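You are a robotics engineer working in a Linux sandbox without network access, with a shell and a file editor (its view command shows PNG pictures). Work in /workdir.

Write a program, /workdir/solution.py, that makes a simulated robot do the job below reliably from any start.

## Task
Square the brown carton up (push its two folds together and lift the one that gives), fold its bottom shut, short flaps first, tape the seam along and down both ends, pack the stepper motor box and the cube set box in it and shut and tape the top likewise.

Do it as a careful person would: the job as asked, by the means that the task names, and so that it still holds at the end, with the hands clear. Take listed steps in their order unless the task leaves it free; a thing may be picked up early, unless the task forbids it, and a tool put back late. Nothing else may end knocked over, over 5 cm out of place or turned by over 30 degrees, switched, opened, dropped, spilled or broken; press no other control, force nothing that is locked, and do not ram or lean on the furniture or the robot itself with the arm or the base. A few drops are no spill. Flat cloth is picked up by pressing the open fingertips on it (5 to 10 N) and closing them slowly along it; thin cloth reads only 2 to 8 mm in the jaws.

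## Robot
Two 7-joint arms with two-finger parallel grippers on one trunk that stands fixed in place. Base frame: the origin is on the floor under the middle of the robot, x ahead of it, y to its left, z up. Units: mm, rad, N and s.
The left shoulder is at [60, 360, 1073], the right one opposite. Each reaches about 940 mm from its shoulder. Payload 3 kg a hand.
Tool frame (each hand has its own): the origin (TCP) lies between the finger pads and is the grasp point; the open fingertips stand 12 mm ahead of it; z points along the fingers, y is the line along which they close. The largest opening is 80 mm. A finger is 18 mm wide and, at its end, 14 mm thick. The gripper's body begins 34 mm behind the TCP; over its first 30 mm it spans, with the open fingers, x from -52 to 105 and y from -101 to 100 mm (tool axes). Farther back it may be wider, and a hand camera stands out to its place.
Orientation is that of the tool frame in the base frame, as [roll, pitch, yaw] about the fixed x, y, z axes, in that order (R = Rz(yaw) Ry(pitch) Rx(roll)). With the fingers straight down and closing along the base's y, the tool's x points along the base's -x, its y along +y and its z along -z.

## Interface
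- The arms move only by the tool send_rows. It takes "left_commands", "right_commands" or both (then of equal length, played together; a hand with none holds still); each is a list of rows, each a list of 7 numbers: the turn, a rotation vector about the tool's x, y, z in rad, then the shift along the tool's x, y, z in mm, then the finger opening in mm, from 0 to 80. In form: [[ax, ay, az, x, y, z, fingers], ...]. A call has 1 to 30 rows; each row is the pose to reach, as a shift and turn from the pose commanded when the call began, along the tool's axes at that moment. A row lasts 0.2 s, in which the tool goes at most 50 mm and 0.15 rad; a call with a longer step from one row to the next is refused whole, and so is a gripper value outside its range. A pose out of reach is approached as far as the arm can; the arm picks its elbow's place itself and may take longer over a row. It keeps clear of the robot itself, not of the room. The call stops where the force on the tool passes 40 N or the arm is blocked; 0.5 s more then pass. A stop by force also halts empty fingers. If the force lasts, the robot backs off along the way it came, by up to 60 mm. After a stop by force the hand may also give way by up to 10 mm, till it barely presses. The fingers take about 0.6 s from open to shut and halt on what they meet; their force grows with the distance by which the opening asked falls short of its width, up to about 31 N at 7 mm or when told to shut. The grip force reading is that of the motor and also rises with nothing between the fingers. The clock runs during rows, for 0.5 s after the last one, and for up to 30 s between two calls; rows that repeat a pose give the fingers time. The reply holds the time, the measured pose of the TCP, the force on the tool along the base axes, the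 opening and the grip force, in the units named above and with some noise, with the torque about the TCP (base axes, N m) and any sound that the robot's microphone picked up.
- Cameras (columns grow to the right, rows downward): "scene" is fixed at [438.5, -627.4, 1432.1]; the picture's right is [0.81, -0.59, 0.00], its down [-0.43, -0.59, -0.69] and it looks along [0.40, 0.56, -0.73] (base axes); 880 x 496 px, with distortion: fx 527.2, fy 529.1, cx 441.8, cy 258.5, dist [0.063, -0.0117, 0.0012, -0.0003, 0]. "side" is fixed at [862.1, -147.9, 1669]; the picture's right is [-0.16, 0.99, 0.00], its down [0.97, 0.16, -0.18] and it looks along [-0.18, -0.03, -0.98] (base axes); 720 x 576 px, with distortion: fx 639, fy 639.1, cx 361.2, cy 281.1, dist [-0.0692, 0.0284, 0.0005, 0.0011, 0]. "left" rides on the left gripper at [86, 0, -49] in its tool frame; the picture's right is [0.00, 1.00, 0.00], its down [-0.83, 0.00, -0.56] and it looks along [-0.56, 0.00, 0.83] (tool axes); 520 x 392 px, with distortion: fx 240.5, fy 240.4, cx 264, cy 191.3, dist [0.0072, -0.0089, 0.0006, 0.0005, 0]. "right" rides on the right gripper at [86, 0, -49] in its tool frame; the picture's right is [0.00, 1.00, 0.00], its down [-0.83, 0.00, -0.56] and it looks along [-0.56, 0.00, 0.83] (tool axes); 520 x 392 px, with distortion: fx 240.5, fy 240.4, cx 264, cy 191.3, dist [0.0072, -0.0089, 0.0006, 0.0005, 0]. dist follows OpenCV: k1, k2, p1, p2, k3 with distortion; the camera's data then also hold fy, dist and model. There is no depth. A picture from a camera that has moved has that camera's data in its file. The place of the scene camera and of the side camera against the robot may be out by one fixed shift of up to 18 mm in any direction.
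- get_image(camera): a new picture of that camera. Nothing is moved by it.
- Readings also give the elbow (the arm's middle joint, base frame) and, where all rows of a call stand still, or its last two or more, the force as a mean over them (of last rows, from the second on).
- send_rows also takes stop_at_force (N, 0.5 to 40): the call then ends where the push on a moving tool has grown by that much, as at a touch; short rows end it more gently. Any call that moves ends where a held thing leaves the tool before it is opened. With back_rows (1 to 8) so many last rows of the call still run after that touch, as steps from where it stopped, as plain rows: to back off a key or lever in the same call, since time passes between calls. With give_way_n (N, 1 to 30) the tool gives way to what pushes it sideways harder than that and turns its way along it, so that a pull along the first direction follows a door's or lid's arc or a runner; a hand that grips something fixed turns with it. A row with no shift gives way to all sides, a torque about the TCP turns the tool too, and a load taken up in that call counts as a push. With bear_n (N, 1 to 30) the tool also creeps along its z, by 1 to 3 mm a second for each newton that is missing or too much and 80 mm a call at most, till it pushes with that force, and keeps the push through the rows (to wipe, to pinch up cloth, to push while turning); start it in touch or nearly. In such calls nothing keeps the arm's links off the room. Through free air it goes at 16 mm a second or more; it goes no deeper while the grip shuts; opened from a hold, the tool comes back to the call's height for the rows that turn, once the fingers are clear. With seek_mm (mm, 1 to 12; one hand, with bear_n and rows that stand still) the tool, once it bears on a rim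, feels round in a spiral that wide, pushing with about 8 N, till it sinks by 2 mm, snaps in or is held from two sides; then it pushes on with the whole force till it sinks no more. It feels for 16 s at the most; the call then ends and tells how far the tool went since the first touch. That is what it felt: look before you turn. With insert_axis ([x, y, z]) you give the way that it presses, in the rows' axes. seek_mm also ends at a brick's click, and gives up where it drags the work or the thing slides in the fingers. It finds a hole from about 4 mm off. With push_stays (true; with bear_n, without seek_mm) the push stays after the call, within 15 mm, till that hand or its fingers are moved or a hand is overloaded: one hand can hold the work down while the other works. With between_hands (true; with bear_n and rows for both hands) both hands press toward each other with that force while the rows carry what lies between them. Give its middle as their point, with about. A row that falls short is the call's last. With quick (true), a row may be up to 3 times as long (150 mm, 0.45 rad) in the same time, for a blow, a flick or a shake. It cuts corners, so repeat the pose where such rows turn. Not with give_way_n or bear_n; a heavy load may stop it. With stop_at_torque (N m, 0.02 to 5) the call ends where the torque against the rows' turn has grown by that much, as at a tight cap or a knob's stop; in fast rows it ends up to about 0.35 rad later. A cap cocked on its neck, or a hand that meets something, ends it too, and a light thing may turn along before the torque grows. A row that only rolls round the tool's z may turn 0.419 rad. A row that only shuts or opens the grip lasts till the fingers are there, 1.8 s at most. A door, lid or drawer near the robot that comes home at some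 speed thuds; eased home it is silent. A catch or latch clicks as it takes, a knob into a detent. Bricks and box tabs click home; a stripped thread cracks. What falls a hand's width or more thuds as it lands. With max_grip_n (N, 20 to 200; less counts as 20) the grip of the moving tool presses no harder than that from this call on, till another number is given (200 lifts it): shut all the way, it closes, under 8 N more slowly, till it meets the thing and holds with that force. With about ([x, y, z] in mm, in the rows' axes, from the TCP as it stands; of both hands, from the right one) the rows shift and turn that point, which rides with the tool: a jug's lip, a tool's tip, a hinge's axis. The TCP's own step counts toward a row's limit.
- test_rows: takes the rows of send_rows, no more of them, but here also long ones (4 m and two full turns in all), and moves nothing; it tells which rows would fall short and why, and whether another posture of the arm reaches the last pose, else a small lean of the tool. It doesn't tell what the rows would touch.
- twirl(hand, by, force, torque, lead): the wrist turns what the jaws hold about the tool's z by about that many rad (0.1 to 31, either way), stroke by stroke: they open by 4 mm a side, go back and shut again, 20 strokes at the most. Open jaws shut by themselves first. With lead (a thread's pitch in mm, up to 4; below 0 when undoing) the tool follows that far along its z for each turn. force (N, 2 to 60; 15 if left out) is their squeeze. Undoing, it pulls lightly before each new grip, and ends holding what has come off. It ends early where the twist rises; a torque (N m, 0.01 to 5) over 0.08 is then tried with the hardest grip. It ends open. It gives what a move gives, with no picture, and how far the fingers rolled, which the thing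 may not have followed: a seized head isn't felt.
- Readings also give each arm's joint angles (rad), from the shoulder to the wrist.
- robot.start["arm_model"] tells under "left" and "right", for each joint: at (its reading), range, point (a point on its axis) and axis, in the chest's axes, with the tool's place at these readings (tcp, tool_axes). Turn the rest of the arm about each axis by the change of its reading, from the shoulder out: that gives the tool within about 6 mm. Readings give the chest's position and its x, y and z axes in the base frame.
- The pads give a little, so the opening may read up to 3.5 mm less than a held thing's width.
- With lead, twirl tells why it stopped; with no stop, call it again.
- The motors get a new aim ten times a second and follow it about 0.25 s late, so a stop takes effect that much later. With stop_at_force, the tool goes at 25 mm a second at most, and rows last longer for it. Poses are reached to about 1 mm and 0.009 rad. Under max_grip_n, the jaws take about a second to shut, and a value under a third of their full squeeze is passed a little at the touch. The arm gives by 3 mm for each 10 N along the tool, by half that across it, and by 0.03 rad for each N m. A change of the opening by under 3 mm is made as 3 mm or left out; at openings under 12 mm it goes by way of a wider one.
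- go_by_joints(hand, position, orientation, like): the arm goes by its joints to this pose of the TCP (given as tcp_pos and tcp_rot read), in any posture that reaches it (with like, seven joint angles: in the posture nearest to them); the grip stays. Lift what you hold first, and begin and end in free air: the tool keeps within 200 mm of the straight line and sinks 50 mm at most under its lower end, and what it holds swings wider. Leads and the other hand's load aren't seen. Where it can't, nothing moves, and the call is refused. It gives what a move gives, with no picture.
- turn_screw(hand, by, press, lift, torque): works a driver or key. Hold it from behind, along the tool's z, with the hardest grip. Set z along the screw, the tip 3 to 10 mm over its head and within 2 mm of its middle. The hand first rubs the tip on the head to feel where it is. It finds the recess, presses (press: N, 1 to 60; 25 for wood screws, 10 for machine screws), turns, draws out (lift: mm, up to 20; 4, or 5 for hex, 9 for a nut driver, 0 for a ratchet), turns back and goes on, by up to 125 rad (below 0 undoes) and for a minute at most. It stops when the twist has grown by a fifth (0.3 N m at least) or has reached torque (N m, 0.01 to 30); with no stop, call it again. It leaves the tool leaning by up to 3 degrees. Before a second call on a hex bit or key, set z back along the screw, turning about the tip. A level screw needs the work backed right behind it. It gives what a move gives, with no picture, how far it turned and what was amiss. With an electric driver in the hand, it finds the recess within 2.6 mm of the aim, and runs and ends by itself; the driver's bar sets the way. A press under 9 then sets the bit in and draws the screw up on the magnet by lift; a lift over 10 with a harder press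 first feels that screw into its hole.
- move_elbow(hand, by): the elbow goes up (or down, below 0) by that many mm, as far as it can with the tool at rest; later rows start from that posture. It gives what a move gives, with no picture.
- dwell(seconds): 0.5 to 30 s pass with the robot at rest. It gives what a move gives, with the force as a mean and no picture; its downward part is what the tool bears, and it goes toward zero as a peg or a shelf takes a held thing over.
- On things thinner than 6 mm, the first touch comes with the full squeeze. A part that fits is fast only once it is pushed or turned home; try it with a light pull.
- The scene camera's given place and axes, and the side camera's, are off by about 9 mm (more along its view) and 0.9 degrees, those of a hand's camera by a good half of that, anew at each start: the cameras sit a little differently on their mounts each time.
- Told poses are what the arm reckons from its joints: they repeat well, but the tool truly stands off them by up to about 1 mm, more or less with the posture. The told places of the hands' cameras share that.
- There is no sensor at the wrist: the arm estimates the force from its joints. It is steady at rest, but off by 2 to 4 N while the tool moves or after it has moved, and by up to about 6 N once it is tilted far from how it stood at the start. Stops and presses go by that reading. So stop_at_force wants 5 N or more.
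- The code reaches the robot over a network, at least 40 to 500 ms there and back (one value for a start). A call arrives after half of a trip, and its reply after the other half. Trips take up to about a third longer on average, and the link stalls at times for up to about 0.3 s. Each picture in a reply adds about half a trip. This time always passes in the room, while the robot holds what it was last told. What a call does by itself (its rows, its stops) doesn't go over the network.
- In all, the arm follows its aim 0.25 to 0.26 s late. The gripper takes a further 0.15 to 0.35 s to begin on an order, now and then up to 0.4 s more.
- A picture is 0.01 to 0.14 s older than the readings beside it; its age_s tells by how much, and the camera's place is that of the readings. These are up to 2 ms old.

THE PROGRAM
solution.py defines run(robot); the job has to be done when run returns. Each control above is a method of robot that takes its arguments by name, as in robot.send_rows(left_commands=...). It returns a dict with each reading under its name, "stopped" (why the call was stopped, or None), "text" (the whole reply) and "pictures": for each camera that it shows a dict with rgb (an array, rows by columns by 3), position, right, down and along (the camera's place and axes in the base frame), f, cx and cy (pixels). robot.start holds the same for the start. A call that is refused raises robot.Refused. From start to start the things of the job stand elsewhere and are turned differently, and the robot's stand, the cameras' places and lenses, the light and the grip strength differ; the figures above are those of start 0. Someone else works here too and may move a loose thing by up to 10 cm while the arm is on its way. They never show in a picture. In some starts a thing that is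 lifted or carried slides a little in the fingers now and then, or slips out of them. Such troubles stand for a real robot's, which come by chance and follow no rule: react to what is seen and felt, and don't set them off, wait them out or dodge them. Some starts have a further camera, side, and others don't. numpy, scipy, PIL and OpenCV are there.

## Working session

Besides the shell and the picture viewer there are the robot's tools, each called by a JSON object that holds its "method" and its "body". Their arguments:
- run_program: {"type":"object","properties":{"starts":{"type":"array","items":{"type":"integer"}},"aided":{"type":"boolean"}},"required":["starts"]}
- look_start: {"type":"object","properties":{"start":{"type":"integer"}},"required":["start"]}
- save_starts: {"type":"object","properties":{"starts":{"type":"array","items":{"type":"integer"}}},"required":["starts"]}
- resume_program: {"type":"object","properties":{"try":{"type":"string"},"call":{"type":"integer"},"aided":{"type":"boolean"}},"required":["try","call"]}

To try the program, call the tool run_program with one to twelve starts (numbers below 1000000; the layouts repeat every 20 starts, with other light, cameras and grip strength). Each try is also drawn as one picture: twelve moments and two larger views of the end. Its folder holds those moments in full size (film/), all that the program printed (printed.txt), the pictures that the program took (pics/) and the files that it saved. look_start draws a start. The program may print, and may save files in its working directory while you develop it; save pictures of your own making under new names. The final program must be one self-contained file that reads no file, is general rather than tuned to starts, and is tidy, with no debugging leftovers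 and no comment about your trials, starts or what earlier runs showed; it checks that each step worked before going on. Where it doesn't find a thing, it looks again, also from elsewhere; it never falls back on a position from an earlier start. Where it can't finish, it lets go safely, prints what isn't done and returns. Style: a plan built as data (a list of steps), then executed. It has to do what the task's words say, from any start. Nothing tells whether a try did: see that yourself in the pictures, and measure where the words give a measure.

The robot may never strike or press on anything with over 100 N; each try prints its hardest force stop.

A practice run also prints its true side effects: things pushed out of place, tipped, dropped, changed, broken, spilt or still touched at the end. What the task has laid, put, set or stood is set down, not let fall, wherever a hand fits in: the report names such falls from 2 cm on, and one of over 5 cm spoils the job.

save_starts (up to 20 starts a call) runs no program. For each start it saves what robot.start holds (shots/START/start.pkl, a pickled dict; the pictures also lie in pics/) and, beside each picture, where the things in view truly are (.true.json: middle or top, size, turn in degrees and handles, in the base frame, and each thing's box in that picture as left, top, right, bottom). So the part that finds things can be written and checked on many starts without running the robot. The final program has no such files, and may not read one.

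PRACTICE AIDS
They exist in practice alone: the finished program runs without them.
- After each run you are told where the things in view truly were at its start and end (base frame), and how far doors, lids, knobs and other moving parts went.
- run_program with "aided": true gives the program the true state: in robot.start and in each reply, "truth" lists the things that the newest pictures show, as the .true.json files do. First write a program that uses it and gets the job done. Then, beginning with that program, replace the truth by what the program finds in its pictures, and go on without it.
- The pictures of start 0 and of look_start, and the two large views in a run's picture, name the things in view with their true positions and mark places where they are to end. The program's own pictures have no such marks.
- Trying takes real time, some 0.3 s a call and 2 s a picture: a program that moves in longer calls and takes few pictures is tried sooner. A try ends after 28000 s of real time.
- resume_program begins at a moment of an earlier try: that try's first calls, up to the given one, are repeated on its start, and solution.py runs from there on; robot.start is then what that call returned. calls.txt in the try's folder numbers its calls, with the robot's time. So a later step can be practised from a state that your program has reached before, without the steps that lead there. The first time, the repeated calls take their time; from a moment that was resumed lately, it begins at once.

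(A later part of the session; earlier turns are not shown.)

```bash
cd /workdir && cat dev/wrap.py | head -70; cat lg.sh; for s in 31 39 24 37; do echo == $s; grep -n "Trouble\|INJECT\|see_gun\|GUN" runs/046_start$s/log.txt | cut -c1-170 | tail -25; done
```

```text
# ================= development wrapper (not part of the final program)
import json as _json, traceback as _tb, dataclasses as _dc, sys as _sys, time as _time
_L = []; _S = {}; _G = globals()
def _f(v, d=1): return np.array2string(np.round(np.asarray(v, float), d), separator=',', max_line_width=999, suppress_small=True).replace(' ', '').replace('.,', ',').replace('.]', ']')
def LOG(*a): _L.append(f"#{_S.get('n', 0)} " + ' '.join(str(x) for x in a))
def _true(truth):
    t = {x['name']: x for x in truth}; out = []
    c, b = t.get('brown carton'), t.get('brown carton back wall')
    if c and b: out.append(f"C{_f((np.array(c['centre']) + b['centre']) / 2)} y{c['yaw']} t{c['tilt']} w{180 - b['now']:.0f}")
    elif c: out.append(f"Cfront{_f(c['centre'])} y{c['yaw']} t{c['tilt']}")
    for end in ('bottom', 'top'):
        a = [t.get(f'brown carton {s} {end} flap', {}).get('now') for s in ('back', 'left', 'front', 'right')]
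        if any(x and abs(x) > 2 for x in a): out.append(end[0] + '(' + ','.join('-' if x is None else '%.0f' % x for x in a) + ')')
    for n, k in ((STEPPER, 'S'), (CUBE, 'Q'), ('red tape gun', 'G')):
        if n in t: out.append(f"{k}{_f(t[n]['centre'])} y{t[n]['yaw']}" + (f" t{t[n]['tilt']}" if t[n]['tilt'] else ''))
    return ' '.join(out)
class _Robot:
    def __init__(s, r): s.r = r; s.start = r.start; s.Refused = r.Refused; s.truth = {}; s.pics = []
    def __getattr__(s, name):
        def call(**kw):
            try: rep = getattr(s.r, name)(**kw)
            except s.r.Refused as e: _S['n'] += 1; LOG('REFUSED', name, str(e)[:200]); raise
            _S['n'] += 1; job = _S.get('job'); who = ' '.join(f.f_code.co_name for f in _frames() if f.f_code.co_name not in _SKIP)[:40]
            if name == 'get_image':
                s.truth = {t['name']: t for t in rep.get('truth') or []}
                g = s.truth.get('red tape gun'); inhand = ' inhand' + _f(carry(np.linalg.inv(job.arms.at('right')), g['centre'])) if g and job.arms.opening('right') < 30 else ''
                LOG('pic', kw['camera'], who, inhand, _true(rep.get('truth') or [])); s.pics.append((_S['n'], kw['camera'], job.arms.opening(kw['camera']), rep.get('truth')))
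            elif name == 'test_rows':
                if not rep['text'].startswith('every'): LOG('test', who, rep['text'][:130].replace('\n', '|'))
            else:
                hs = [h for h in HANDS if h + '_commands' in kw or name != 'send_rows' or np.linalg.norm(rep[h + '_contact_force']) > 7]; txt = []
                for h in hs:
                    p = np.array(rep[h + '_tcp_pos']); aim = job.arms.aim[h]
                    aim = carry(aim, kw[h + '_commands'][-1][3:6]) if h + '_commands' in kw else aim[:3, 3]
                    txt.append(f"{h[0]}{_f(p, 0)} e{_f(p - aim)} F{_f(rep[h + '_contact_force'], 0)} o{rep[h + '_opening']}" + (f" T{_f(rep[h + '_wrist_torque'], 2)}" if np.linalg.norm(rep[h + '_wrist_torque']) > .25 else ''))
                extra = [l[:150] for l in rep['text'].split('\n') if l.startswith('heard') or 'out of reach' in l]
                LOG(f"{rep['time']:.0f}s", name[:4] if name != 'send_rows' else '', who, *txt, *extra, 'STOP ' + rep['stopped'][:110] if rep['stopped'] else ''); _S['t'] = rep['time']; _S.setdefault('joints', {})[_S['n']] = [rep[h + '_joint angles'] for h in HANDS]
            return rep
        return call
_SKIP = {'call', '_go2', 'move', 'hear', 'carry_out', 'attempt', 'run', '_run', 'act', 'view', '<listcomp>', '<genexpr>', 'seek', 'reaches', 'wrapped', '<module>', '<lambda>', 'follow'}
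def _frames():
    f = _sys._getframe(1)
    while f and f.f_globals is _G: yield f; f = f.f_back
def _show(v):
    if isinstance(v, Carton): return f"C{_f([v.x, v.y])} y{v.yaw:.1f} w{v.wall:.1f} f{_f(v.flaps, 0)} r{v.roll} p{v.pitch} b{v.bench:.1f}"
    if isinstance(v, Box): return f"B{_f([v.x, v.y])} y{v.yaw:.1f} {v.size}"
    if isinstance(v, np.ndarray) and v.shape == (4, 4): return f"T{_f(v[:3, 3])} y{yaw_of(v[:, 0]):.1f} z{np.degrees(np.arcsin(v[2, 0])):.1f}"
    if isinstance(v, (tuple, list)): return '(' + ' '.join(_show(x) for x in v) + ')'
    return f'{v:.2f}' if isinstance(v, float) else str(v)
def _watch(name):
    fn = _G[name]
    def wrapped(*a, **k):
        t = _time.process_time(); r = fn(*a, **k)
        if not (name == 'refit_box' and len(a) >= 4 or name == 'refit_gun' and any(f.f_code.co_name == 'find_gun' for f in _frames())):
            LOG('=', name, _show(r), f'{_time.process_time() - t:.1f}s')
            if name == 'find_carton': _S['finds'].append((_S['n'], len(a[0]), _dc.astuple(a[1])))
        return r
    _G[name] = wrapped
for _n in ('find_flat_carton', 'calibrate', 'find_carton', 'find_box', 'refit_box', 'find_gun', 'tape_shown', 'bench_edges', 'feel_bench', 'carton_shift', 'held_handle', 'refit_gun'):
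    if _n in _G: _watch(_n)
_go = Roller.go
def _go2(self, *p, **k):
    r = _go(self, *p, **k); LOG('= go', _f(p[-1]), 'off', _f(r), 'grip', self.job.arms.reply['right_grasp_force']); return r
Roller.go = _go2
def _pack(v):
    if isinstance(v, (Carton, Box)): return {'_': type(v).__name__, 'v': [_pack(getattr(v, f.name)) for f in _dc.fields(v)]}
    if isinstance(v, Camera): return {'_': 'Camera', 'v': _pack(vars(v))}
    if isinstance(v, np.ndarray): return {'_': 'array', 'v': v.tolist()}
#!/bin/bash
# lg.sh run from to [width]
awk -v a=$2 -v b=$3 '{n=substr($1,2)+0} n>=a && n<=b' runs/$1/log.txt | grep -v " test " | sed 's/ run_tape tape//; s/ take_gun tape/ take/; s/ travel look/ look/' | cut -c1-${4:-200}
== 31
338:#313 pic right look see_gun ready_gun  Cfront[700,20,856] y175.0 t90 b(-,-,53,-) S[798,347,765] y0.0 Q[596,346,755] y180.0 G[764,-183,789] y-139.0 t90
340:#315 679s  travel look see_gun ready_gun l[549,201,1138] e[-0.3,0.1,-0.2] F[-2,-2,1] o80.0 T[0.28,-0.09,0.13] r[550,-351,1137] e[-0.6,-0.1,0] F[-1,1,-2] o80.0 
341:#316 pic left look see_gun ready_gun  C[690.5,-51.5,856] y175.0 t90 w87 b(53,94,53,96) S[798,347,765] y0.0 Q[596,346,755] y180.0 G[764,-183,789] y-139.0 t90
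342:#317 pic right look see_gun ready_gun  C[690.5,-51.5,856] y175.0 t90 w87 b(53,94,53,96) S[798,347,765] y0.0 Q[596,346,755] y180.0 G[764,-183,789] y-139.0 t90
344:#319 688s  travel look see_gun ready_gun l[623,244,1188] e[0,0.1,0] F[-2,-4,-0] o80.0 T[0.42,-0.24,0.04] r[639,-262,1170] e[0.1,-0,0.3] F[-0,0,-0] o80.0 T[-0.21,-0.24
345:#320 pic left look see_gun ready_gun  C[690.5,-51.5,856] y175.0 t90 w87 b(53,94,53,96) S[798,347,765] y0.0 Q[596,346,755] y180.0 G[764,-183,789] y-139.0 t90
346:#321 pic right look see_gun ready_gun  C[690.5,-51.5,856] y175.0 t90 w87 b(53,94,53,96) S[798,347,765] y0.0 Q[596,346,755] y180.0 G[764,-183,789] y-139.0 t90
348:#323 699s  travel look see_gun ready_gun l[615,201,1167] e[-0.8,-0.8,0.1] F[-1,-2,1] o80.0 T[0.37,0.01,0.06] r[626,-496,1172] e[-0.6,-0.3,-0.2] F[-2,1,-0] o80.0 T[-0.
349:#324 pic left look see_gun ready_gun  Cfront[700,20,856] y175.0 t90 b(53,94,53,96) S[798,347,765] y0.0 Q[596,346,755] y180.0
350:#325 pic right look see_gun ready_gun  Cfront[700,20,856] y175.0 t90 b(53,94,53,96) S[798,347,765] y0.0 Q[596,346,755] y180.0
352:#325 PRINT Trouble (ready the gun for the bottom): the tape gun is not to be seen.
361:#334 722s  travel look see_gun ready_gun l[500,360,1080] e[-0.5,-0.4,0.1] F[-2,-2,-0] o80.0 T[0.32,-0.23,0.08] r[720,-167,1000] e[0.1,-0.1,-0.1] F[-1,-1,-1] o80.0 
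362:#335 pic right look see_gun ready_gun  C[690.5,-51.5,856] y175.0 t90 w87 b(53,94,53,96) S[798,347,765] y0.0 Q[596,346,755] y180.0 G[764,-183,789] y-139.0 t90
364:#337 727s  travel look see_gun ready_gun l[500,360,1080] e[-0.1,-0.2,-0.2] F[-2,-2,0] o80.0 T[0.35,-0.18,0.11] r[633,-514,1094] e[0.1,-0.5,-0.1] F[-1,-0,-2] o80.0 T[0
365:#338 pic right look see_gun ready_gun  Cfront[700,20,856] y175.0 t90 b(-,-,53,-) S[798,347,765] y0.0 Q[596,346,755] y180.0 G[764,-183,789] y-139.0 t90
367:#340 732s  travel look see_gun ready_gun l[549,200,1139] e[-0.1,-0.3,0.2] F[-3,-1,-1] o80.0 T[0.22,-0.19,-0.02] r[551,-351,1138] e[-0,-0.2,0.2] F[-0,-0,-1] o80.0 
368:#341 pic left look see_gun ready_gun  C[690.5,-51.5,856] y175.0 t90 w87 b(53,94,53,96) S[798,347,765] y0.0 Q[596,346,755] y180.0 G[764,-183,789] y-139.0 t90
369:#342 pic right look see_gun ready_gun  C[690.5,-51.5,856] y175.0 t90 w87 b(53,94,53,96) S[798,347,765] y0.0 Q[596,346,755] y180.0 G[764,-183,789] y-139.0 t90
371:#344 741s  travel look see_gun ready_gun l[622,243,1188] e[-0.4,-0.1,0.1] F[-3,-2,1] o80.0 T[0.19,-0.27,0.07] r[639,-262,1170] e[0.5,-0,0.3] F[-2,1,-0] o80.0 T[-0.07,
372:#345 pic left look see_gun ready_gun  C[690.5,-51.5,856] y175.0 t90 w87 b(53,94,53,96) S[798,347,765] y0.0 Q[596,346,755] y180.0 G[764,-183,789] y-139.0 t90
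373:#346 pic right look see_gun ready_gun  C[690.5,-51.5,856] y175.0 t90 w87 b(53,94,53,96) S[798,347,765] y0.0 Q[596,346,755] y180.0 G[764,-183,789] y-139.0 t90
375:#348 752s  travel look see_gun ready_gun l[615,202,1167] e[-0.3,-0.2,0.4] F[-0,-2,-0] o80.0 r[626,-496,1172] e[-0.7,-0.1,-0.5] F[-2,-0,-2] o80.0 T[-0.01,-0.24,-0.13] 
376:#349 pic left look see_gun ready_gun  Cfront[700,20,856] y175.0 t90 b(53,94,53,96) S[798,347,765] y0.0 Q[596,346,755] y180.0
377:#350 pic right look see_gun ready_gun  Cfront[700,20,856] y175.0 t90 b(53,94,53,96) S[798,347,765] y0.0 Q[596,346,755] y180.0
379:#350 PRINT Trouble (ready the gun for the bottom): the tape gun is not to be seen.
== 39
354:#325 PRINT Trouble (ready the gun for the bottom): the grip on the gun's handle is bad.
365:#336 617s  travel look see_gun ready_gun l[500,360,1080] e[-0.1,-0.3,0] F[-0,1,0] o79.9 r[625,-231,982] e[0.2,-0.3,0.3] F[-1,1,1] o79.9 
366:#337 pic right look see_gun ready_gun  C[685,-73,856] y167.0 t90 w87 b(53,95,53,96) S[795,297,765] y0.0 Q[595,297,755] y0.0 G[659,-210,789] y174.0 t90
368:#339 621s  travel look see_gun ready_gun l[500,360,1080] e[-0.1,-0.5,0.1] F[0,1,-0] o79.9 r[633,-514,1094] e[-0,-0.4,0.4] F[-0,1,-0] o79.9 
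369:#340 pic right look see_gun ready_gun  C[685,-73,856] y167.0 t90 w87 b(53,-,-,-) S[795,297,765] y0.0 Q[595,297,755] y0.0 G[659,-210,789] y174.0 t90
371:#342 625s  travel look see_gun ready_gun l[549,200,1139] e[-0.2,-0.1,0.2] F[-1,1,1] o79.9 r[551,-351,1137] e[-0,0.4,-0.4] F[-1,-0,-0] o79.9 
372:#343 pic left look see_gun ready_gun  C[685,-73,856] y167.0 t90 w87 b(53,95,53,96) S[795,297,765] y0.0 Q[595,297,755] y0.0 G[659,-210,789] y174.0 t90
373:#344 pic right look see_gun ready_gun  C[685,-73,856] y167.0 t90 w87 b(53,95,53,96) S[795,297,765] y0.0 Q[595,297,755] y0.0 G[659,-210,789] y174.0 t90
384:#354 PRINT Trouble (ready the gun for the bottom): the grip on the gun's handle is bad.
395:#365 664s  travel look see_gun ready_gun l[500,360,1080] e[0,-0.2,0.1] F[1,1,0] o79.9 r[624,-229,982] e[0.2,0.8,0.4] F[-1,1,0] o79.9 
396:#366 pic right look see_gun ready_gun  C[685,-73,856] y167.0 t90 w87 b(53,95,53,96) S[795,297,765] y0.0 Q[595,297,755] y0.0 G[658,-209,789] y174.0 t90
398:#368 668s  travel look see_gun ready_gun l[500,360,1080] e[0.1,0,-0.1] F[0,1,1] o79.9 r[634,-514,1094] e[0.4,0.3,-0.1] F[-1,0,-1] o79.9 
399:#369 pic right look see_gun ready_gun  C[685,-73,856] y167.0 t90 w87 b(53,-,-,-) S[795,297,765] y0.0 Q[595,297,755] y0.0 G[658,-209,789] y174.0 t90
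401:#371 672s  travel look see_gun ready_gun l[549,201,1138] e[-0.2,-0,-0.1] F[-1,1,-0] o79.9 T[-0.37,-0.02,0.07] r[551,-351,1138] e[-0.1,0.2,0.4] F[0,0,-1] o79.9 
402:#372 pic left look see_gun ready_gun  C[685,-73,856] y167.0 t90 w87 b(53,95,53,96) S[795,297,765] y0.0 Q[595,297,755] y0.0 G[658,-209,789] y174.0 t90
403:#373 pic right look see_gun ready_gun  C[685,-73,856] y167.0 t90 w87 b(53,95,53,96) S[795,297,765] y0.0 Q[595,297,755] y0.0 G[658,-209,789] y174.0 t90
410:#379 PRINT Trouble (ready the gun for the bottom): the right hand cannot get at the tape gun.
419:#388 691s  travel look see_gun ready_gun l[500,360,1080] e[-0.5,-0.2,0.4] F[0,0,0] o79.9 r[623,-228,981] e[-0.1,0.4,0.5] F[-1,1,-0] o79.9 
420:#389 pic right look see_gun ready_gun  C[685,-73,856] y167.0 t90 w87 b(53,95,53,96) S[795,297,765] y0.0 Q[595,297,755] y0.0 G[658,-209,789] y174.0 t90
422:#391 695s  travel look see_gun ready_gun l[500,360,1080] e[-0.1,-0.3,0.1] F[0,1,0] o79.9 r[633,-515,1094] e[-0.1,-0.6,0.1] F[-1,1,1] o79.9 
423:#392 pic right look see_gun ready_gun  C[685,-73,856] y167.0 t90 w87 b(53,-,-,-) S[795,297,765] y0.0 Q[595,297,755] y0.0 G[658,-209,789] y174.0 t90
425:#394 699s  travel look see_gun ready_gun l[550,200,1138] e[0.3,-0.3,-0] F[0,1,0] o79.9 r[551,-351,1137] e[0.1,-0.2,0] F[-0,-0,-1] o79.9 
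426:#395 pic left look see_gun ready_gun  C[685,-73,856] y167.0 t90 w87 b(53,95,53,96) S[795,297,765] y0.0 Q[595,297,755] y0.0 G[658,-209,789] y174.0 t90
427:#396 pic right look see_gun ready_gun  C[685,-73,856] y167.0 t90 w87 b(53,95,53,96) S[795,297,765] y0.0 Q[595,297,755] y0.0 G[658,-209,789] y174.0 t90
434:#402 PRINT Trouble (ready the gun for the bottom): the right hand cannot get at the tape gun.
== 24
244:#226 450s  travel look see_gun bring_gun ready_gun l[500,360,1080] e[0.1,-0.2,0] F[-2,-0,0] o79.9 r[653,-480,979] e[-0.1,-0.1,-0.1] F[-1,-1,-0] o60.0 T[0.08,-0.24,-0.
245:#227 452s  travel look see_gun bring_gun ready_gun l[500,360,1080] e[0.1,0,-0.1] F[-2,-0,0] o79.9 T[0.1,-0.22,0.11] r[689,-444,971] e[-0.4,0.6,-0.2] F[-0,0,1] o79.9 
246:#228 pic right look see_gun bring_gun ready_gun  C[927,-44,856] y-159.0 t90 w88 b(53,-,-,96) S[646,345,765] y0.0 Q[797,346,755] y180.0 G[801,-452,769] y4.0
256:#234 PRINT Trouble (tape the bottom): the carton is not where it was.
266:#244 478s  travel look see_gun ready_gun l[500,360,1080] e[0.1,-0,0.3] F[-1,-1,0] o79.9 r[687,-445,971] e[-0.1,0.1,0] F[-2,2,1] o79.9 T[-0.09,-0.43,-0.1] 
267:#245 pic right look see_gun ready_gun  C[927,-44,856] y-159.0 t90 w88 b(53,-,-,96) S[646,345,765] y0.0 Q[797,346,755] y180.0 G[801,-452,769] y4.0
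275:#251 PRINT Trouble (tape the bottom): a pose is out of reach.
289:#265 503s  travel look see_gun ready_gun l[500,360,1080] e[-0.5,0.2,-0.2] F[-1,0,1] o80.0 r[687,-445,971] e[0.1,0.1,0.3] F[2,-0,0] o80.0 T[0,-0.21,-0.14] 
290:#266 pic right look see_gun ready_gun  C[927,-44,856] y-159.0 t90 w88 b(53,-,-,96) S[646,345,765] y0.0 Q[797,346,755] y180.0 G[801,-452,769] y4.0
298:#272 PRINT Trouble (tape the bottom): a pose is out of reach.
312:#286 528s  travel look see_gun ready_gun l[500,360,1080] e[-0.2,-0.1,0.3] F[0,-0,2] o80.0 r[688,-446,971] e[-0.2,-0.2,-0.2] F[-2,2,-1] o79.8 T[-0.15,-0.31,-0.17] 
313:#287 pic right look see_gun ready_gun  C[927,-44,856] y-159.0 t90 w88 b(53,-,-,96) S[646,345,765] y0.0 Q[797,346,755] y180.0 G[801,-452,769] y4.0
321:#293 PRINT Trouble (tape the bottom): a pose is out of reach.
335:#307 552s  travel look see_gun ready_gun l[500,360,1080] e[-0.2,0.2,-0.3] F[-2,-0,1] o80.0 r[688,-445,971] e[0.2,0.2,0.1] F[-1,1,1] o79.5 T[-0.22,-0.44,-0.24] 
336:#308 pic right look see_gun ready_gun  C[927,-44,856] y-159.0 t90 w88 b(53,-,-,96) S[646,345,765] y0.0 Q[797,346,755] y180.0 G[801,-452,769] y4.0
344:#314 PRINT Trouble (tape the bottom): a pose is out of reach.
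358:#328 577s  travel look see_gun ready_gun l[500,360,1080] e[0.1,0.1,-0.1] F[-2,-1,1] o79.5 T[0.17,-0.28,-0.1] r[687,-445,971] e[0.1,0.4,-0.2] F[-1,2,0] o79.9 T[-0.17,-
359:#329 pic right look see_gun ready_gun  C[927,-44,856] y-159.0 t90 w88 b(53,-,-,96) S[646,345,765] y0.0 Q[797,346,755] y180.0 G[801,-452,769] y4.0
367:#335 PRINT Trouble (tape the bottom): a pose is out of reach.
381:#349 603s  travel look see_gun ready_gun l[500,360,1080] e[-0.5,0.1,-0.2] F[-1,0,1] o79.8 r[687,-445,970] e[-0.1,-0.1,-0.3] F[-1,1,1] o79.9 T[-0.19,-0.34,-0.2] 
382:#350 pic right look see_gun ready_gun  C[927,-44,856] y-159.0 t90 w88 b(53,-,-,96) S[646,345,765] y0.0 Q[797,346,755] y180.0 G[801,-452,769] y4.0
390:#356 PRINT Trouble (tape the bottom): a pose is out of reach.
404:#370 628s  travel look see_gun ready_gun l[500,360,1080] e[-0.1,0.3,-0.2] F[-2,-0,0] o80.0 r[687,-445,970] e[-0.8,0.3,-0.4] F[-1,0,0] o80.0 T[-0.06,-0.26,-0.2] 
405:#371 pic right look see_gun ready_gun  C[927,-44,856] y-159.0 t90 w88 b(53,-,-,96) S[646,345,765] y0.0 Q[797,346,755] y180.0 G[801,-452,769] y4.0
413:#377 PRINT Trouble (tape the bottom): a pose is out of reach.
== 37
505:#460 1033s  travel look see_gun ready_gun l[549,201,1139] e[-0.2,-0,0.1] F[1,-1,-2] o79.6 r[551,-351,1138] e[-0.5,0.2,0.2] F[1,-2,1] o79.9 T[0.41,0.1,-0.03] 
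506:#461 pic left look see_gun ready_gun  C[683.5,-74.5,856] y168.0 t90 w87 b(53,96,53,95) S[794,303,765] y180.0 Q[595,302,755] y0.0 G[723,-250,789] y-24.0 t90
507:#462 pic right look see_gun ready_gun  C[683.5,-74.5,856] y168.0 t90 w87 b(53,96,53,95) S[794,303,765] y180.0 Q[595,302,755] y0.0 G[723,-250,789] y-24.0 t90
509:#464 1041s  travel look see_gun ready_gun l[623,244,1188] e[-0.2,0.4,-0.1] F[0,-2,-3] o79.6 r[639,-262,1170] e[0,0.5,0.2] F[1,-1,0] o79.9 T[0.3,0.01,-0.01] 
510:#465 pic left look see_gun ready_gun  C[683.5,-74.5,856] y168.0 t90 w87 b(53,96,53,95) S[794,303,765] y180.0 Q[595,302,755] y0.0 G[723,-250,789] y-24.0 t90
511:#466 pic right look see_gun ready_gun  C[683.5,-74.5,856] y168.0 t90 w87 b(53,96,53,95) S[794,303,765] y180.0 Q[595,302,755] y0.0 G[723,-250,789] y-24.0 t90
513:#468 1050s  travel look see_gun ready_gun l[616,202,1167] e[0.5,0,0] F[1,-2,-0] o79.6 T[0.23,0.21,0.11] r[627,-496,1173] e[-0,-0.1,0.2] F[0,1,1] o79.9 
514:#469 pic left look see_gun ready_gun  Cfront[701,-5,856] y168.0 t90 b(53,96,53,95) S[794,303,765] y180.0 Q[595,302,755] y0.0
515:#470 pic right look see_gun ready_gun  Cfront[701,-5,856] y168.0 t90 b(53,96,53,95) S[794,303,765] y180.0 Q[595,302,755] y0.0
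517:#470 PRINT Trouble (ready the gun for the bottom): the tape gun is not to be seen.
526:#479 1072s  travel look see_gun ready_gun l[500,360,1080] e[-0.5,-0.4,-0.2] F[1,-2,-2] o79.6 r[705,-562,970] e[-0,0.1,0.2] F[1,0,-0] o79.9 
527:#480 pic right look see_gun ready_gun  C[683.5,-74.5,856] y168.0 t90 w87 b(53,-,-,-) S[794,303,765] y180.0 Q[595,302,755] y0.0 G[723,-250,789] y-24.0 t90
529:#482 1075s  travel look see_gun ready_gun l[500,360,1080] e[-0.4,-0.4,-0.2] F[1,-2,-2] o79.6 r[705,-562,978] e[-0.1,0.2,-0.1] F[-0,-1,0] o79.9 T[0.31,-0.04,-0.01] 
530:#483 1079s  travel look see_gun ready_gun l[500,360,1080] e[-0.5,-0.3,-0.3] F[1,-1,-0] o79.6 r[633,-514,1095] e[-0.2,-0.2,0.5] F[2,-1,-1] o79.9 T[0.38,0.15,-0.07] 
531:#484 pic right look see_gun ready_gun  C[683.5,-74.5,856] y168.0 t90 w87 b(53,-,-,-) S[794,303,765] y180.0 Q[595,302,755] y0.0 G[723,-250,789] y-24.0 t90
533:#486 1084s  travel look see_gun ready_gun l[549,201,1138] e[-0.2,0.1,-0] F[2,-2,-1] o79.6 T[0.19,0.23,0.02] r[551,-351,1137] e[-0.1,-0.2,-0.1] F[1,-1,1] o79.9 T[0.35,
534:#487 pic left look see_gun ready_gun  C[683.5,-74.5,856] y168.0 t90 w87 b(53,96,53,95) S[794,303,765] y180.0 Q[595,302,755] y0.0 G[723,-250,789] y-24.0 t90
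535:#488 pic right look see_gun ready_gun  C[683.5,-74.5,856] y168.0 t90 w87 b(53,96,53,95) S[794,303,765] y180.0 Q[595,302,755] y0.0 G[723,-250,789] y-24.0 t90
537:#490 1092s  travel look see_gun ready_gun l[623,243,1188] e[0,-0.1,0] F[3,0,0] o79.6 T[-0.21,0.34,-0.01] r[639,-261,1170] e[-0.3,0.6,0] F[1,-0,1] o79.9 
538:#491 pic left look see_gun ready_gun  C[683.5,-74.5,856] y168.0 t90 w87 b(53,96,53,95) S[794,303,765] y180.0 Q[595,302,755] y0.0 G[723,-250,789] y-24.0 t90
539:#492 pic right look see_gun ready_gun  C[683.5,-74.5,856] y168.0 t90 w87 b(53,96,53,95) S[794,303,765] y180.0 Q[595,302,755] y0.0 G[723,-250,789] y-24.0 t90
541:#494 1101s  travel look see_gun ready_gun l[615,202,1167] e[-0.4,-0.2,0] F[-0,1,1] o79.6 r[626,-496,1173] e[-0.4,-0.4,-0] F[0,-1,-0] o79.9 T[0.27,0.05,0.05] 
542:#495 pic left look see_gun ready_gun  Cfront[701,-5,856] y168.0 t90 b(53,96,53,95) S[794,303,765] y180.0 Q[595,302,755] y0.0
543:#496 pic right look see_gun ready_gun  Cfront[701,-5,856] y168.0 t90 b(53,96,53,95) S[794,303,765] y180.0 Q[595,302,755] y0.0
545:#496 PRINT Trouble (ready the gun for the bottom): the tape gun is not to be seen.
```

```bash
cd /workdir && cat dev/dry2.py | head -120; cat dev/off.py
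```

```text
"""kinematic dry run of the final program with oracle perception: dry2.py start..."""
import sys,os,glob,json,copy
args=[a for a in sys.argv[1:] if a!='-v']; VERB='-v' in sys.argv
src=open('/workdir/dry.py').read().split("if __name__")[0]; D={}; exec(src,D); import numpy as np, pickle
LAY=json.load(open('/workdir/dev/layouts.json'))
class Fake(D['Fake']):
    def rep(s):
        r=super().rep(); r['time']=s.n
        return r
    def send_rows(s,**k):
        k.pop('stop_at_force',None); f=sys._getframe(1); names=[]
        while f: names.append(f.f_code.co_name); f=f.f_back
        import io,contextlib; b=io.StringIO()
        with contextlib.redirect_stdout(b): r=super().send_rows(**k)
        if b.getvalue(): print(' '.join(n for n in names[1:5] if n not in('move','carry_out','run','<module>','follow')),b.getvalue()[:210].rstrip())
        for h in D['HANDS']:
            if r[h+'_opening']==0: r[h+'_opening']=s.width(names)
        if 'slide_flat_carton' in names and r['right_tcp_pos'][2]<758: r['right_contact_force']=[0,0,14]
        if 'roll_carton' in names and np.linalg.norm(np.subtract(r['left_tcp_pos'],r['right_tcp_pos']))<185: r['left_contact_force']=[0,20,0]
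        if 'feel_bench' in names:
            for h in D['HANDS']: r[h+'_tcp_pos'][2]=max(r[h+'_tcp_pos'][2],752)
        if 'run_tape' in names: r['text']='heard: snap'
        return r
    def width(s,names): return 3 if 'stand' in names else 34 if 'tip_gun' in names else 21.8 if any('tape' in n or 'gun' in n for n in names) else s.w
    def test_rows(s,**k):
        q=dict(s.q); n=len(next(iter(k.values()))); cur=dict(s.T)
        for i in range(n):
            for h in D['HANDS']:
                if h+'_commands' not in k: continue
                r=k[h+'_commands'][i]; T=s.T[h]@D['pose'](r[3:6],D['Rot'].from_rotvec(r[:3]).as_matrix())
                for t in (.33,.67,1): q[h],ok=D['ARM'][h].solve(D['blend'](cur[h],T,t),q[h],pull=.3)
                cur[h]=T
                if not ok: return {'text':'no'}
            if D['armgap'](q['left'],q['right'])[0]<15: return {'text':'no'}
        return {'text':'every row is in reach'}
    def go_by_joints(s,**k): return super().go_by_joints(**k)
for k in args:
    print('=== layout',k); g={}; exec(''.join(open(f).read() for f in sorted(glob.glob('/workdir/fin/*.py'))),g); L=LAY[k]
    f=Fake(pickle.load(open(f'/workdir/shots/{k}/start.pkl','rb')),VERB); f.w=52; J={}
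    class V:
        def __init__(s,*a): s.camera=None
    g['View']=V; g['bench_tint']=lambda *a:0
    c=np.array(L['C'][:2])+70*g['heading'](L['C'][2])[:2]; flat=g['Carton'](740.,*c,L['C'][2])
    g['find_flat_carton']=lambda *a:flat; g['calibrate']=lambda *a:flat; g['bench_edges']=lambda *a:(L['xe'],L['yL'])
    g['find_carton']=lambda v,e:e; g['tape_shown']=lambda *a:[1,1,1]; g['carton_shift']=g['overlap']=lambda *a:0
    def fb(name,v,level,where):
        job=J['job']
        return job.boxes.get(name) or g['Box'](740.,*L['S' if 'step' in name else 'Q'],g['BOX_SIZE'][name])
    
    if 'SPOS' in os.environ: L['S']=list(map(float,os.environ['SPOS'].split(',')))
    g['find_box']=fb; g['refit_box']=lambda n,b,v:(b,1); G0=g['pose']([*L['G'][:2],769],g['turn'](g['Z'],L['G'][2])); g['find_gun']=lambda *a:G0 if J['job'].gun is None else J['job'].gun
    INS={}; bi=g['box_inside']
    def box_inside(job,name):
        job.look({'left': g['orbit'](g['carry'](job.carton.mouth(), -60 * g['Z']), job.carton.yaw + 40, 83, 280)}); r=name in INS; INS[name]=1; return r
    g['box_inside']=box_inside
    g['refit_gun']=lambda gun,v:(gun,1); DR=float(os.environ.get('DROOP',0)); g['held_handle']=lambda v:g['pose'](0,g['turn'](g['Y'],0 if sys._getframe(1).f_code.co_name=='take_gun' else DR))
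    def press(s,way,lag,*pts):
        w=np.array([*way,0]); d=12 if way[0]<0 else 5; s.go(pts[0]-11*w,step=10); s.go(*[p+d*w for p in pts]); return d
    g['Roller'].press=press
    if 'DROP' in os.environ:
        def drop(job,x,y,yaw,roll,slope=0):
            job.gun_home=G0; T=g['pose']([x,y,769],g['turn'](g['Z'],yaw)@g['turn'](g['Y'],slope)@g['turn'](g['X'],roll)); job.gun=g['gun_over_bench'](job,T,np.eye(4),1); print('DROP',x,y,yaw,roll,slope)
            print('   ->',g['attempt']('r',g['return_gun'],job))
        def stood(job): job.carton=g['Carton'](740.,*job.station(),90,(50,90,50,90),0,0)
        def wrap(name):
            fn=g[name]
            def w(job,*a):
                r=fn(job,*a); print('     ',name,r if r is not None else '',np.round(job.gun[:3,3]),round(g['yaw_of'](job.gun[:,0])),round(job.gun[2,2],2))
                if name=='draw_gun': job.gun=g['moved'](job.gun,75*g['heading'](g['yaw_of'](a[0]-job.gun[:3,3])))
                if name=='tip_gun' and r: job.gun=g['lying_gun'](*job.gun[:2,3],g['yaw_of'](job.gun[:,0]),740,job.gun[2,2]>0)
                return r
            g[name]=w
        for n in ('draw_gun','tip_gun','flip_gun'): wrap(n)
        if 'WHY' in os.environ:
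            cl,re_=g['clearance'],g['Arms'].reaches
            def clearance(a,b): r=cl(a,b); print('c%.0f'%r,end=' '); return r
            def reaches(s,**k): r=re_(s,**k); print('R' if r else 'x',end=' ') if sys._getframe(1).f_code.co_name!='reaches' else 0; return r
            g['clearance']=clearance; g['Arms'].reaches=reaches
        g['PLAN'][1:]=[g['Step']('s',stood)]+[g['Step']('d',drop,tuple(map(float,d.split(',')))) for d in os.environ['DROP'].split()]
    tb=g['take_box']
    def take_box(job,hand,name,grip): f.w=np.abs(grip[:3,1])@job.boxes[name].size; print('   take',name,hand,np.round(g['coordinates'](hand,job.boxes[name].frame()@grip))); return tb(job,hand,name,grip)
    g['take_box']=take_box
    J0=g['Job']; g['Job']=lambda r:J.setdefault('job',J0(r))
    g['PLAN']=g['PLAN'][:int(os.environ.get('LAST',99))+1]
    g['run'](f); print('calls',f.n)
"""offline helpers on the final program's parts"""
import json,glob,pickle,time,sys
from PIL import Image
for f in sorted(glob.glob('/workdir/fin/[abc]_*.py')): exec(open(f).read())
np.set_printoptions(precision=2,suppress=True,linewidth=170)
def loadp(path):
    p=json.load(open(path.replace('.png','.json'))); p['rgb']=np.array(Image.open(path).convert('RGB')); return p
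def toolof(p):
    R=np.column_stack([p['right'],p['down'],p['along']])@CAMERA_AXES.T; return pose(np.array(p['position'])-R@CAMERA_PLACE,R)
def mkview(path,cams,opening=80):
    p=loadp(path); v=View(p,cams['left' if 'left' in path else 'right'],toolof(p),opening); v.rgb=cv2.undistort(p['rgb'],v.lens,np.array(p['dist'])); v.name=path; return v
def draw(v,parts,col=(255,0,255),sc=2,img=None):
    im=cv2.resize(v.rgb,None,fx=sc,fy=sc,interpolation=cv2.INTER_CUBIC) if img is None else img
    for part in parts:
        c=np.clip(v.project(part),-3000,3000); cv2.polylines(im,[cv2.convexHull(np.round(((c+.5)*sc-.5)*8).astype(np.int32))],True,col,1,cv2.LINE_AA,3)
    return im
def grid(name,ims,cols):
    h=max(i.shape[0] for i in ims); w=max(i.shape[1] for i in ims); W=np.zeros((h*-(-len(ims)//cols),w*cols,3),np.uint8)
    for k,i in enumerate(ims):
        if i.ndim==2: i=np.dstack([np.clip(i*255,0,255).astype(np.uint8)]*3)
        W[k//cols*h:k//cols*h+i.shape[0],k%cols*w:k%cols*w+i.shape[1]]=i
    Image.fromarray(W).save(name)
def unpack(v):
    if not isinstance(v,dict): return v
    k=v.get('_')
    if k is None: return {a:unpack(x) for a,x in v.items()}
    if k=='array': return np.array(v['v'])
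    if k=='Camera': c=Camera(); vars(c).update(unpack(v['v'])); return c
    x=[unpack(y) for y in v['v']]
    return tuple(x) if k=='tuple' else x if k=='list' else globals()[k](*x)
class Run:
    def __init__(s,d):
        s.d=d=d if '/' in d else '/workdir/runs/'+d; s.log=json.load(open(d+'/log.json'))
        s.states={x['step']:unpack(x['state']) for x in s.log['states']}; s.cams=s.states[max(s.states)]['cameras']
        fs=[f for f in sorted(glob.glob(d+'/pics/*.png'),key=lambda f:int(f.split('/')[-1].split('_')[0]))]
        fs=fs[-len(s.log['pics']):]; s.pics={p[0]:(f,p[2],p[3]) for f,p in zip(fs,s.log['pics'])}
        assert all(p[1] in f for f,p in zip(fs,s.log['pics']))
    def view(s,n): return mkview(s.pics[n][0],s.cams,s.pics[n][1])
```

```bash
cd /workdir && cat fin/f_boxes.py fin/g_carton.py
```

```text
# ---------------------------------------------------------------- the two boxes

def obstacles(job, name):
    """The bench, the things on it but this box, and all that may stand at its back."""
    back = max(job.near_edge + 310, job.boxes[name].x + 65)
    others = [box for other, box in job.boxes.items() if other != name]
    return ([job.bench_block(), block((back, 1400), (-900, 180), (0, 1300))]
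            + job.carton.parts() + placed(job.gun, GUN_BODY) + [part for box in others for part in box.parts()])


def free(job, name, grip, box):
    """Whether the open hand at this grip, and the box at this place, keep clear of everything."""
    around = obstacles(job, name)
    return (clearance(placed(grip, hand_shape(80)), around + box.parts()) > 4
            and clearance(box.parts(), around[1:]) > 0)


def shifting_grips(box):
    """Grips in the box's frame, upright ones first; the leaning ones reach farther."""
    for lean, quarter in itertools.product((0, 20, -30, -45, -55), range(4)):
        side, (along, across) = heading(90 * quarter), box.size[:2][::-1 if quarter % 2 else 1]
        if across < 72:
            place = side * np.clip(lean / 30, -1, 1) * (along / 2 - 16) + Z * max(box.size[2] - 14, 21)
            yield pose(place, leaning(side, lean))


def come_to_box(job, hand, name, hover, opening):
    """Go over the box and see that it is still there."""
    box = job.boxes[name]
    job.travel(grips={hand: 80}, **{hand: hover})
    seen, worth = refit_box(name, box, [job.view(hand)])
    if worth < 0.55 or flat_distance((seen.x, seen.y), (box.x, box.y)) > 12 or abs(seen.yaw - box.yaw) > 10:
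        raise Trouble(f'the {name} is not where it was')
    job.boxes[name], job.arms.grip[hand] = seen, opening
    return seen


def take_box(job, hand, name, grip):
    """Take the box by a grip that is given in its frame."""
    arms, box = job.arms, job.boxes[name]
    seen = come_to_box(job, hand, name, moved(box.frame() @ grip, 70 * Z), 80)
    arms.move(**{hand: moved(seen.frame() @ grip, 55 * Z)})
    if arms.move(step=5, touch=12, **{hand: seen.frame() @ grip}):
        raise Trouble(f'the fingers met something over the {name}')
    arms.jaws(**{hand: 0})
    if abs(arms.opening(hand) + 1 - np.abs(grip[:3, 1]) @ box.size) > 6:
        raise Trouble(f'the grip on the {name} is bad')


def carry_box(job, hand, name, way, **how):
    """Move the held box; if it is lost, note where to look for it."""
    width = job.arms.opening(hand)
    try:
        job.arms.move(settle=1, **how, **{hand: way})
        if job.arms.opening(hand) < width - 8:
            raise Trouble(f'the {name} has left the fingers')
    finally:
        x, y, _ = job.arms.at(hand)[:3, 3]
        job.boxes[name] = replace(job.boxes[name], x=x, y=y)


def stowed(job, name):
    box = job.boxes[name]
    return (job.left_end - 75 < box.y < job.left_end - 25 and box.x < 815 and abs(wrap(box.yaw, 180)) < 20)


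def places_for(job, hand, name):
    """Where to put a box: along the bench's left end or, failing that, nearer to the left hand."""
    box = job.boxes[name]
    xs = sorted(np.linspace(job.near_edge + 55, 795, 5), key=lambda x: -abs(x - (job.near_edge + 850) / 2))
    ends = [replace(box, x=x, y=job.left_end - 48, yaw=yaw) for x in xs for yaw in (0, 180)] * (hand == 'left')
    now = flat_distance((box.x, box.y), SHOULDER['left'])
    between = [replace(box, x=x, y=y) for y in range(200, -41, -40) for x in xs
               if flat_distance((x, y), SHOULDER['left']) < min(now - 40, 750)]
    return [place for place in ends + between
            if all(flat_distance((place.x, place.y), (other.x, other.y)) > 115
                   for key, other in job.boxes.items() if key != name)]


def shift_box(job, name):
    """Move the box to or toward its waiting place, if a hand can; tell whether one could."""
    box, arms = job.boxes[name], job.arms
    job.rest(*HANDS)
    for hand, grip in itertools.product(HANDS, shifting_grips(box)):
        start = box.frame() @ grip
        way = job.over(hand, moved(start, 70 * Z)) + [start]
        if not (within_arm(hand, start) and free(job, name, start, box) and arms.reaches(**{hand: way})):
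            continue
        for place in places_for(job, hand, name):
            end = place.frame() @ grip
            if not (within_arm(hand, end) and free(job, name, end, place)):
                continue
            path, around = line(hand, start, end, 10), obstacles(job, name)[2:]
            load = hand_shape(80) + placed(np.linalg.inv(start), box.parts())
            lift = next((rise for rise in (20, 45, 70, 100) if all(
                clearance(placed(moved(T, rise * Z), load), around) > 8 for T in path)), job.headroom() - job.bench)
            across = [moved(start, lift * Z), moved(end, lift * Z), moved(end, 8 * Z)]
            if arms.reaches(**{hand: way + across + [end]}):
                take_box(job, hand, name, grip)
                carry_box(job, hand, name, [moved(arms.aim[hand], lift * Z)] + across[1:], step=25)
                carry_box(job, hand, name, moved(end, Z), step=4)
                arms.jaws(**{hand: 80})
                job.boxes[name] = place
                job.see_box(name)
                return True
    return False


def draw_box_nearer(job, name):
    """Press on a box that no grip reaches and slide it toward the left hand; tell whether a hand could."""
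    box, arms = job.boxes[name], job.arms
    top = carry(box.frame(), Z * box.size[2])
    spots = ((35, 0), (44, 0), (44, 0.4), (44, 0.8), (50, 0.85))     # the lean, and how far toward the nearest corner
    for (lean, share), hand, off in itertools.product(spots, HANDS, (-25, 0, -60, 25)):
        side = heading(yaw_of(SHOULDER[hand] - top))
        corner = max(box.parts()[0][1::2], key=lambda point: point @ side)
        start = fingertip(top + share * (corner - top), leaning(side, lean), 1)
        pull = 100 * heading(yaw_of(SHOULDER['left'] - top) + off)
        places = [replace(box, x=box.x + k * pull[0], y=box.y + k * pull[1]) for k in (0, 0.5, 1)]
        way = [moved(start, -8 * Z), moved(start, pull - 8 * Z)]
        if (all(free(job, name, moved(start, 6 * Z + k * pull), place) for k, place in zip((0, 0.5, 1), places))
                and within_arm(hand, start) and arms.reaches(**{hand: job.over(hand, start) + way})):
            come_to_box(job, hand, name, moved(start, 50 * Z), 0)
            arms.move(step=6, settle=2, **{hand: way[0]})
            arms.move(step=10, settle=2, **{hand: way[1]})
            job.boxes[name] = places[-1]
            job.see_box(name)
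            return True
    return False


def stow_boxes(job):
    """Set both boxes down along the bench's left end, where they are out of the way."""
    for name in job.boxes:
        job.see_box(name)
    for _ in range(6):
        astray = sorted((name for name in job.boxes if not stowed(job, name)), key=lambda name: -job.boxes[name].y)
        if not astray:
            return
        if not any(move(job, name) for move in (shift_box, draw_box_nearer) for name in astray):
            raise Trouble('no hand can take the ' + ' or the '.join(astray))
    raise Trouble('the boxes are still in the way')


def box_inside(job, name):
    """Whether the box shows in the carton, seen from above."""
    mouth = job.carton.mouth()
    inside = carry(mouth, block(range(-95, 96, 5), range(-65, 66, 5), [-45]))[None]
    for view in job.look({'left': orbit(carry(mouth, -60 * Z), job.carton.yaw + 40, 83, 280)}):
        if sample(view.layer(BOX_COLOUR[name]), view.project(inside)).mean() > 0.04:
            job.boxes[name] = replace(job.boxes[name], x=job.carton.x, y=job.carton.y)
            return True
    return False


def pack(job, name, end):
    """Lower the box into this end (1 far, -1 near) of the carton, with the camera toward the other.

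    The hand's body comes to rest on the long flaps, so a low box is held by one end and goes in aslant."""
    arms = job.arms
    if box_inside(job, name):
        return
    for _ in range(3):
        box = job.see_box(name)
        job.rest(*HANDS)
        offset, lean = (5, 0) if box.size[2] > 45 else (box.size[0] / 2 - 14, 18)
        grips = [fingertip(side * offset + Z * (box.size[2] - 12.5), leaning(side, lean)) for side in (X, -X)]
        grips = [grip for grip in grips if free(job, name, box.frame() @ grip, box) and job.reaches(left=box.frame() @ grip)]
        if grips or not shift_box(job, name):
            break
    if not grips:
        raise Trouble(f'the left hand cannot take the {name}')
    mouth = job.carton.mouth()
    inside = mouth @ pose([end * (43 - offset), 0, 0], leaning(-end * X))
    take_box(job, 'left', name, max(grips, key=lambda grip: (box.frame() @ grip)[:3, 0] @ inside[:3, 0]))
    carry_box(job, 'left', name, job.over('left', moved(inside, 20 * Z), hang=box.size[2] + 15), step=30)
    carry_box(job, 'left', name, moved(inside, -39 * Z), step=6)
    arms.jaws(left=min(arms.opening('left') + 20, 80))
    arms.move(left=moved(inside, 30 * Z), step=15)
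    if not box_inside(job, name):
        raise Trouble(f'the {name} is not seen in the carton')


# ---------------------------------------------------------------- squaring, standing and turning the carton

# Each stage of squaring: the rise of the lower wall and of the short wall beside it, the squeeze
# (mm a hand), the lean of the left and of the right hand, and the lift off the bench.
OPENING = [(0, 0, 14, 0, 0, 0), (4, 0, 14, 0, 0, 0), (10, 0, 10, 0, 0, 0), (18, 0, 5, 0, 0, 0)]
BENDING = [(18, 12, 3, 0, 0, 2), (20, 25, 2, 5, 0, 2), (24, 36, 1, 10, 0, 3), (28, 47, 0, 15, 0, 3),
           (32, 58, 0, 20, 0, 3), (35, 70, 0, 25, 5, 3), (38, 82, 0, 30, 8, 3), (40, 93, 0, 36, 10, 3)]
EASING = [(38, 82, 0, 30, 8, 3), (33, 67, 0, 28, 5, 1), (20, 70, 0, 26, 5, 0), (8, 76, 0, 24, 5, 0),
          (0, 78, 0, 22, 5, 0)]


def slide_flat_carton(job):
    """Press on the flat carton and slide it to where it lies across, with a fold before each hand."""
    arms = job.arms
    goal = np.array([max(job.near_edge + 110, 712), min(job.left_end - 210, 90) - 170])
    for _ in range(8):
        carton = job.see_carton()
        spin = wrap(-90 - carton.yaw)
        if carton.wall > 15 or flat_distance((carton.x, carton.y), goal) < 12 and abs(spin) < 4:
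            return
        pivot = (job.near_edge + 100, goal[1]) if abs(spin) > 40 else goal
        half = np.clip(0.65 * spin, -75, 75)        # more than half, as the fingers slip
        places = [((carton.x, carton.y), -half), (pivot, -half), (pivot, half), (goal, half)]
        way = [fingertip([*place, job.bench + 3], leaning(heading(yaw + 200))) for place, yaw in places]
        job.rest('left')
        job.come_to_carton({'right': 80}, right=moved(way[0], 35 * Z))
        unloaded = arms.force('right')[2]
        arms.move(right=way[0], step=5, settle=2)
        if arms.force('right')[2] - unloaded < 6:
            raise Trouble('the fingers do not bear on the carton')
        arms.move(right=way, step=12, spin=4, settle=2)
        job.carton = replace(carton, x=goal[0], y=goal[1], yaw=-90)
    raise Trouble('the carton does not slide into place')


def feel_bench(job, hand, T):
    """How much higher than reckoned this hand meets the bench with its fingertips at T."""
    job.arms.move(**{hand: moved(T, 6 * Z)}, step=15, settle=2)
    job.arms.move(**{hand: moved(T, -6 * Z)}, step=2, settle=3)
    met = job.arms.at(hand)[2, 3] - T[2, 3]
    job.arms.move(**{hand: moved(T, (met + 3) * Z)}, step=6)
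    if abs(met) > 4.5:
        raise Trouble(f'the {hand} hand does not meet the bench beside the carton')
    return met


def square(job):
    """Push the folds together, lift the one that gives, and bend the walls well past square so that they stay."""
    arms, carton = job.arms, job.carton
    way = heading(carton.yaw)
    corner = np.array([carton.x, carton.y, job.bench]) + way * (LENGTH / 2 - WIDTH / 2 * sin_cos(carton.wall)[1])
    level = dict.fromkeys(HANDS, 0.0)

    def poses(low_rise, high_rise, squeeze, left_lean, right_lean, lift):
        low = corner - LENGTH * (way * sin_cos(low_rise)[1] - Z * sin_cos(low_rise)[0])
        high = corner + WIDTH * (way * sin_cos(high_rise)[1] + Z * sin_cos(high_rise)[0])
        push, heel = squeeze * unit(high - low), 18 * sin_cos(left_lean)[0] * (low_rise < 3)
        return {'left': fingertip(low + push + Z * (lift + heel + level['left']), leaning(-way, left_lean), -1),
                'right': fingertip(high - push + Z * (lift + level['right']), leaning(way, right_lean), -1)}

    def follow(stages, step):
        arms.move(step=step, settle=2, **{hand: [poses(*stage)[hand] for stage in stages] for hand in HANDS})

    flat = carton.wall < 15
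    start = poses(0, 0 if flat else carton.wall, -14, 0, 0, 0 if flat else -4)
    start['left'] = poses(0, 0, -14, 0, 0, 0)['left']
    job.come_to_carton(dict.fromkeys(HANDS, 50), **{hand: moved(T, 40 * Z) for hand, T in start.items()})
    for hand in HANDS if flat else ['left']:
        level[hand] = feel_bench(job, hand, start[hand]) + 0.7
    arms.move(step=6, settle=2, **{hand: moved(T, level[hand] * Z) for hand, T in start.items()})
    if flat:
        follow(OPENING[:2], 3)
        follow(OPENING[2:], 4)
    else:
        follow([(0, carton.wall, 3, 0, 0, 0)], 3)
    follow([stage for stage in BENDING if stage[0] + stage[1] > carton.wall + 10], 8)
    arms.wait(20)
    follow(EASING, 8)
    arms.move(left=moved(arms.aim['left'], 3 * Z - 20 * way), right=moved(arms.aim['right'], 45 * way), step=20)
    x, y, _ = corner - way * (LENGTH / 2 - WIDTH / 2 * sin_cos(77)[1])
    job.check_carton('the carton has not stayed square', lambda seen: seen.wall > 65, x=x, y=y, wall=77)


def stand(job):
    """Take the lying carton by its upper bottom flap and stand it on its top flaps."""
    arms, lying = job.arms, job.carton
    x, y, yaw = job.station()
    s, c = sin_cos(lying.wall)
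    if lying.roll == 0:
        return

    def grip(bend):
        """The hand comes aslant, so it bends the flap outward; in the air most of that springs back."""
        crease = pose([WIDTH / 2 * c, WIDTH / 2 * s + BOARD / 2, LONG_HINGE], turn(X, -bend))
        return crease @ pose(Z * (FLAP - 18), facing(-Z, X))

    start, end = lying.frame() @ grip(24), replace(lying, x=x + 9, y=y - 17, yaw=yaw + 180, roll=0).frame() @ grip(8)
    job.rest('left')
    job.come_to_carton({'right': 80}, right=start @ pose(-50 * Z))
    if arms.move(right=start, step=5, touch=10):
        raise Trouble('the fingers met the carton on the way to its flap')
    arms.jaws(right=0)
    if not 0.8 < arms.opening('right') < 8:
        raise Trouble('the fingers have missed the flap')
    load = placed(np.linalg.inv(grip(8)), lying.shape())
    way = [moved(T, Z * (job.bench + 18 - lowest(placed(T, load)))) for T in [start] + line('right', start, end, 8)]
    for held in [T @ np.linalg.inv(grip(8)) for T in way[2::2]]:
        place = dict(x=held[0, 3], y=held[1, 3], yaw=yaw_of(held[:, 0]))
        job.carton_maybe += [replace(lying, **place), replace(lying, **place | dict(roll=0, yaw=wrap(place['yaw'], 180)))]
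    arms.move(right=way, step=30)
    arms.move(right=moved(end, 3 * Z), step=6, settle=2)
    arms.jaws(right=40)
    job.carton_maybe = []
    job.see_carton(x=x, y=y, yaw=yaw, roll=0, wall=86)


def roll_carton(job, goal, hold, rolls):
    """Clamp the carton by its long walls, at hold in its frame, and set it down as goal is.

    Rolls are the turns of the hands about the line between them at the start."""
    arms, carton = job.arms, job.carton
    shape, pitch = carton.shape(), goal.pitch - carton.pitch
    start, end = carry(carton.frame(), hold), carry(goal.frame(), hold)

    def clamp(hand, share, gap, lift=0):
        between = replace(carton, yaw=carton.yaw + share * (goal.yaw - carton.yaw), pitch=carton.pitch + share * pitch)
        across, middle = between.axes()[:, 1], start + share * (end - start)
        middle[2] = job.bench + lift - lowest([(part - hold) @ between.axes().T for part in shape])
        rotation = turn(across, rolls[hand] + share * pitch) @ leaning(SIDE[hand] * across, 50)
        return fingertip(middle + SIDE[hand] * (WIDTH / 2 + BOARD + gap) * across, rotation, -1)

    def follow(stages, **how):
        arms.move(**how, **{hand: [clamp(hand, *stage) for stage in stages] for hand in HANDS})

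    job.come_to_carton(dict.fromkeys(HANDS, 28), **{hand: clamp(hand, 0, 60, 10) for hand in HANDS})
    follow([(0, 12)], step=20, settle=2)
    unloaded = arms.force('left') - arms.force('right')
    follow([(0, -6)], step=4, settle=3)
    if (arms.force('left') - arms.force('right') - unloaded) @ carton.axes()[:, 1] < 10:
        raise Trouble('the hands do not clamp the carton')
    job.carton_maybe = [replace(goal, pitch=goal.pitch % 360)]
    follow([(0, -6, 12)], step=4)
    follow([(share, -6, 12) for share in np.linspace(0, 1, 10)], step=15, spin=5, settle=2)
    follow([(1, -6)], step=3, settle=2)
    follow([(1, 5)], step=3)
    follow([(1, 50)])
    job.carton, job.carton_maybe = job.carton_maybe[0], [carton]
    job.see_carton()


def centre_carton(job):
    """Bring the standing carton back to the station if it has strayed."""
    x, y, yaw = job.station()
    if flat_distance((job.carton.x, job.carton.y), (x, y)) > 16 or abs(job.carton.yaw - yaw) > 5:
        roll_carton(job, replace(job.carton, x=x, y=y, yaw=yaw), np.zeros(3), {'left': -10, 'right': 5})


def turn_over(job):
    """Roll the carton onto its end, then onto its taped bottom."""
    x, y, yaw = job.station()
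    if job.carton.other_flaps == 0:
        job.carton = replace(job.carton, flaps=(0, 0, 0, 0), other_flaps=90, wall=90, pitch=180)
    if job.carton.pitch == 180:
        roll_carton(job, replace(job.carton, x=x + 10, y=-45, yaw=-4, pitch=270), -2.4 * Z, {'left': -55, 'right': -35})
    if job.carton.pitch == 270:
        roll_carton(job, replace(job.carton, x=x - 6, y=y + 6, yaw=yaw, pitch=360), 22.6 * Z, {'left': -60, 'right': -52})
    if job.carton.pitch:
        raise Trouble('the carton has not rolled over')
```

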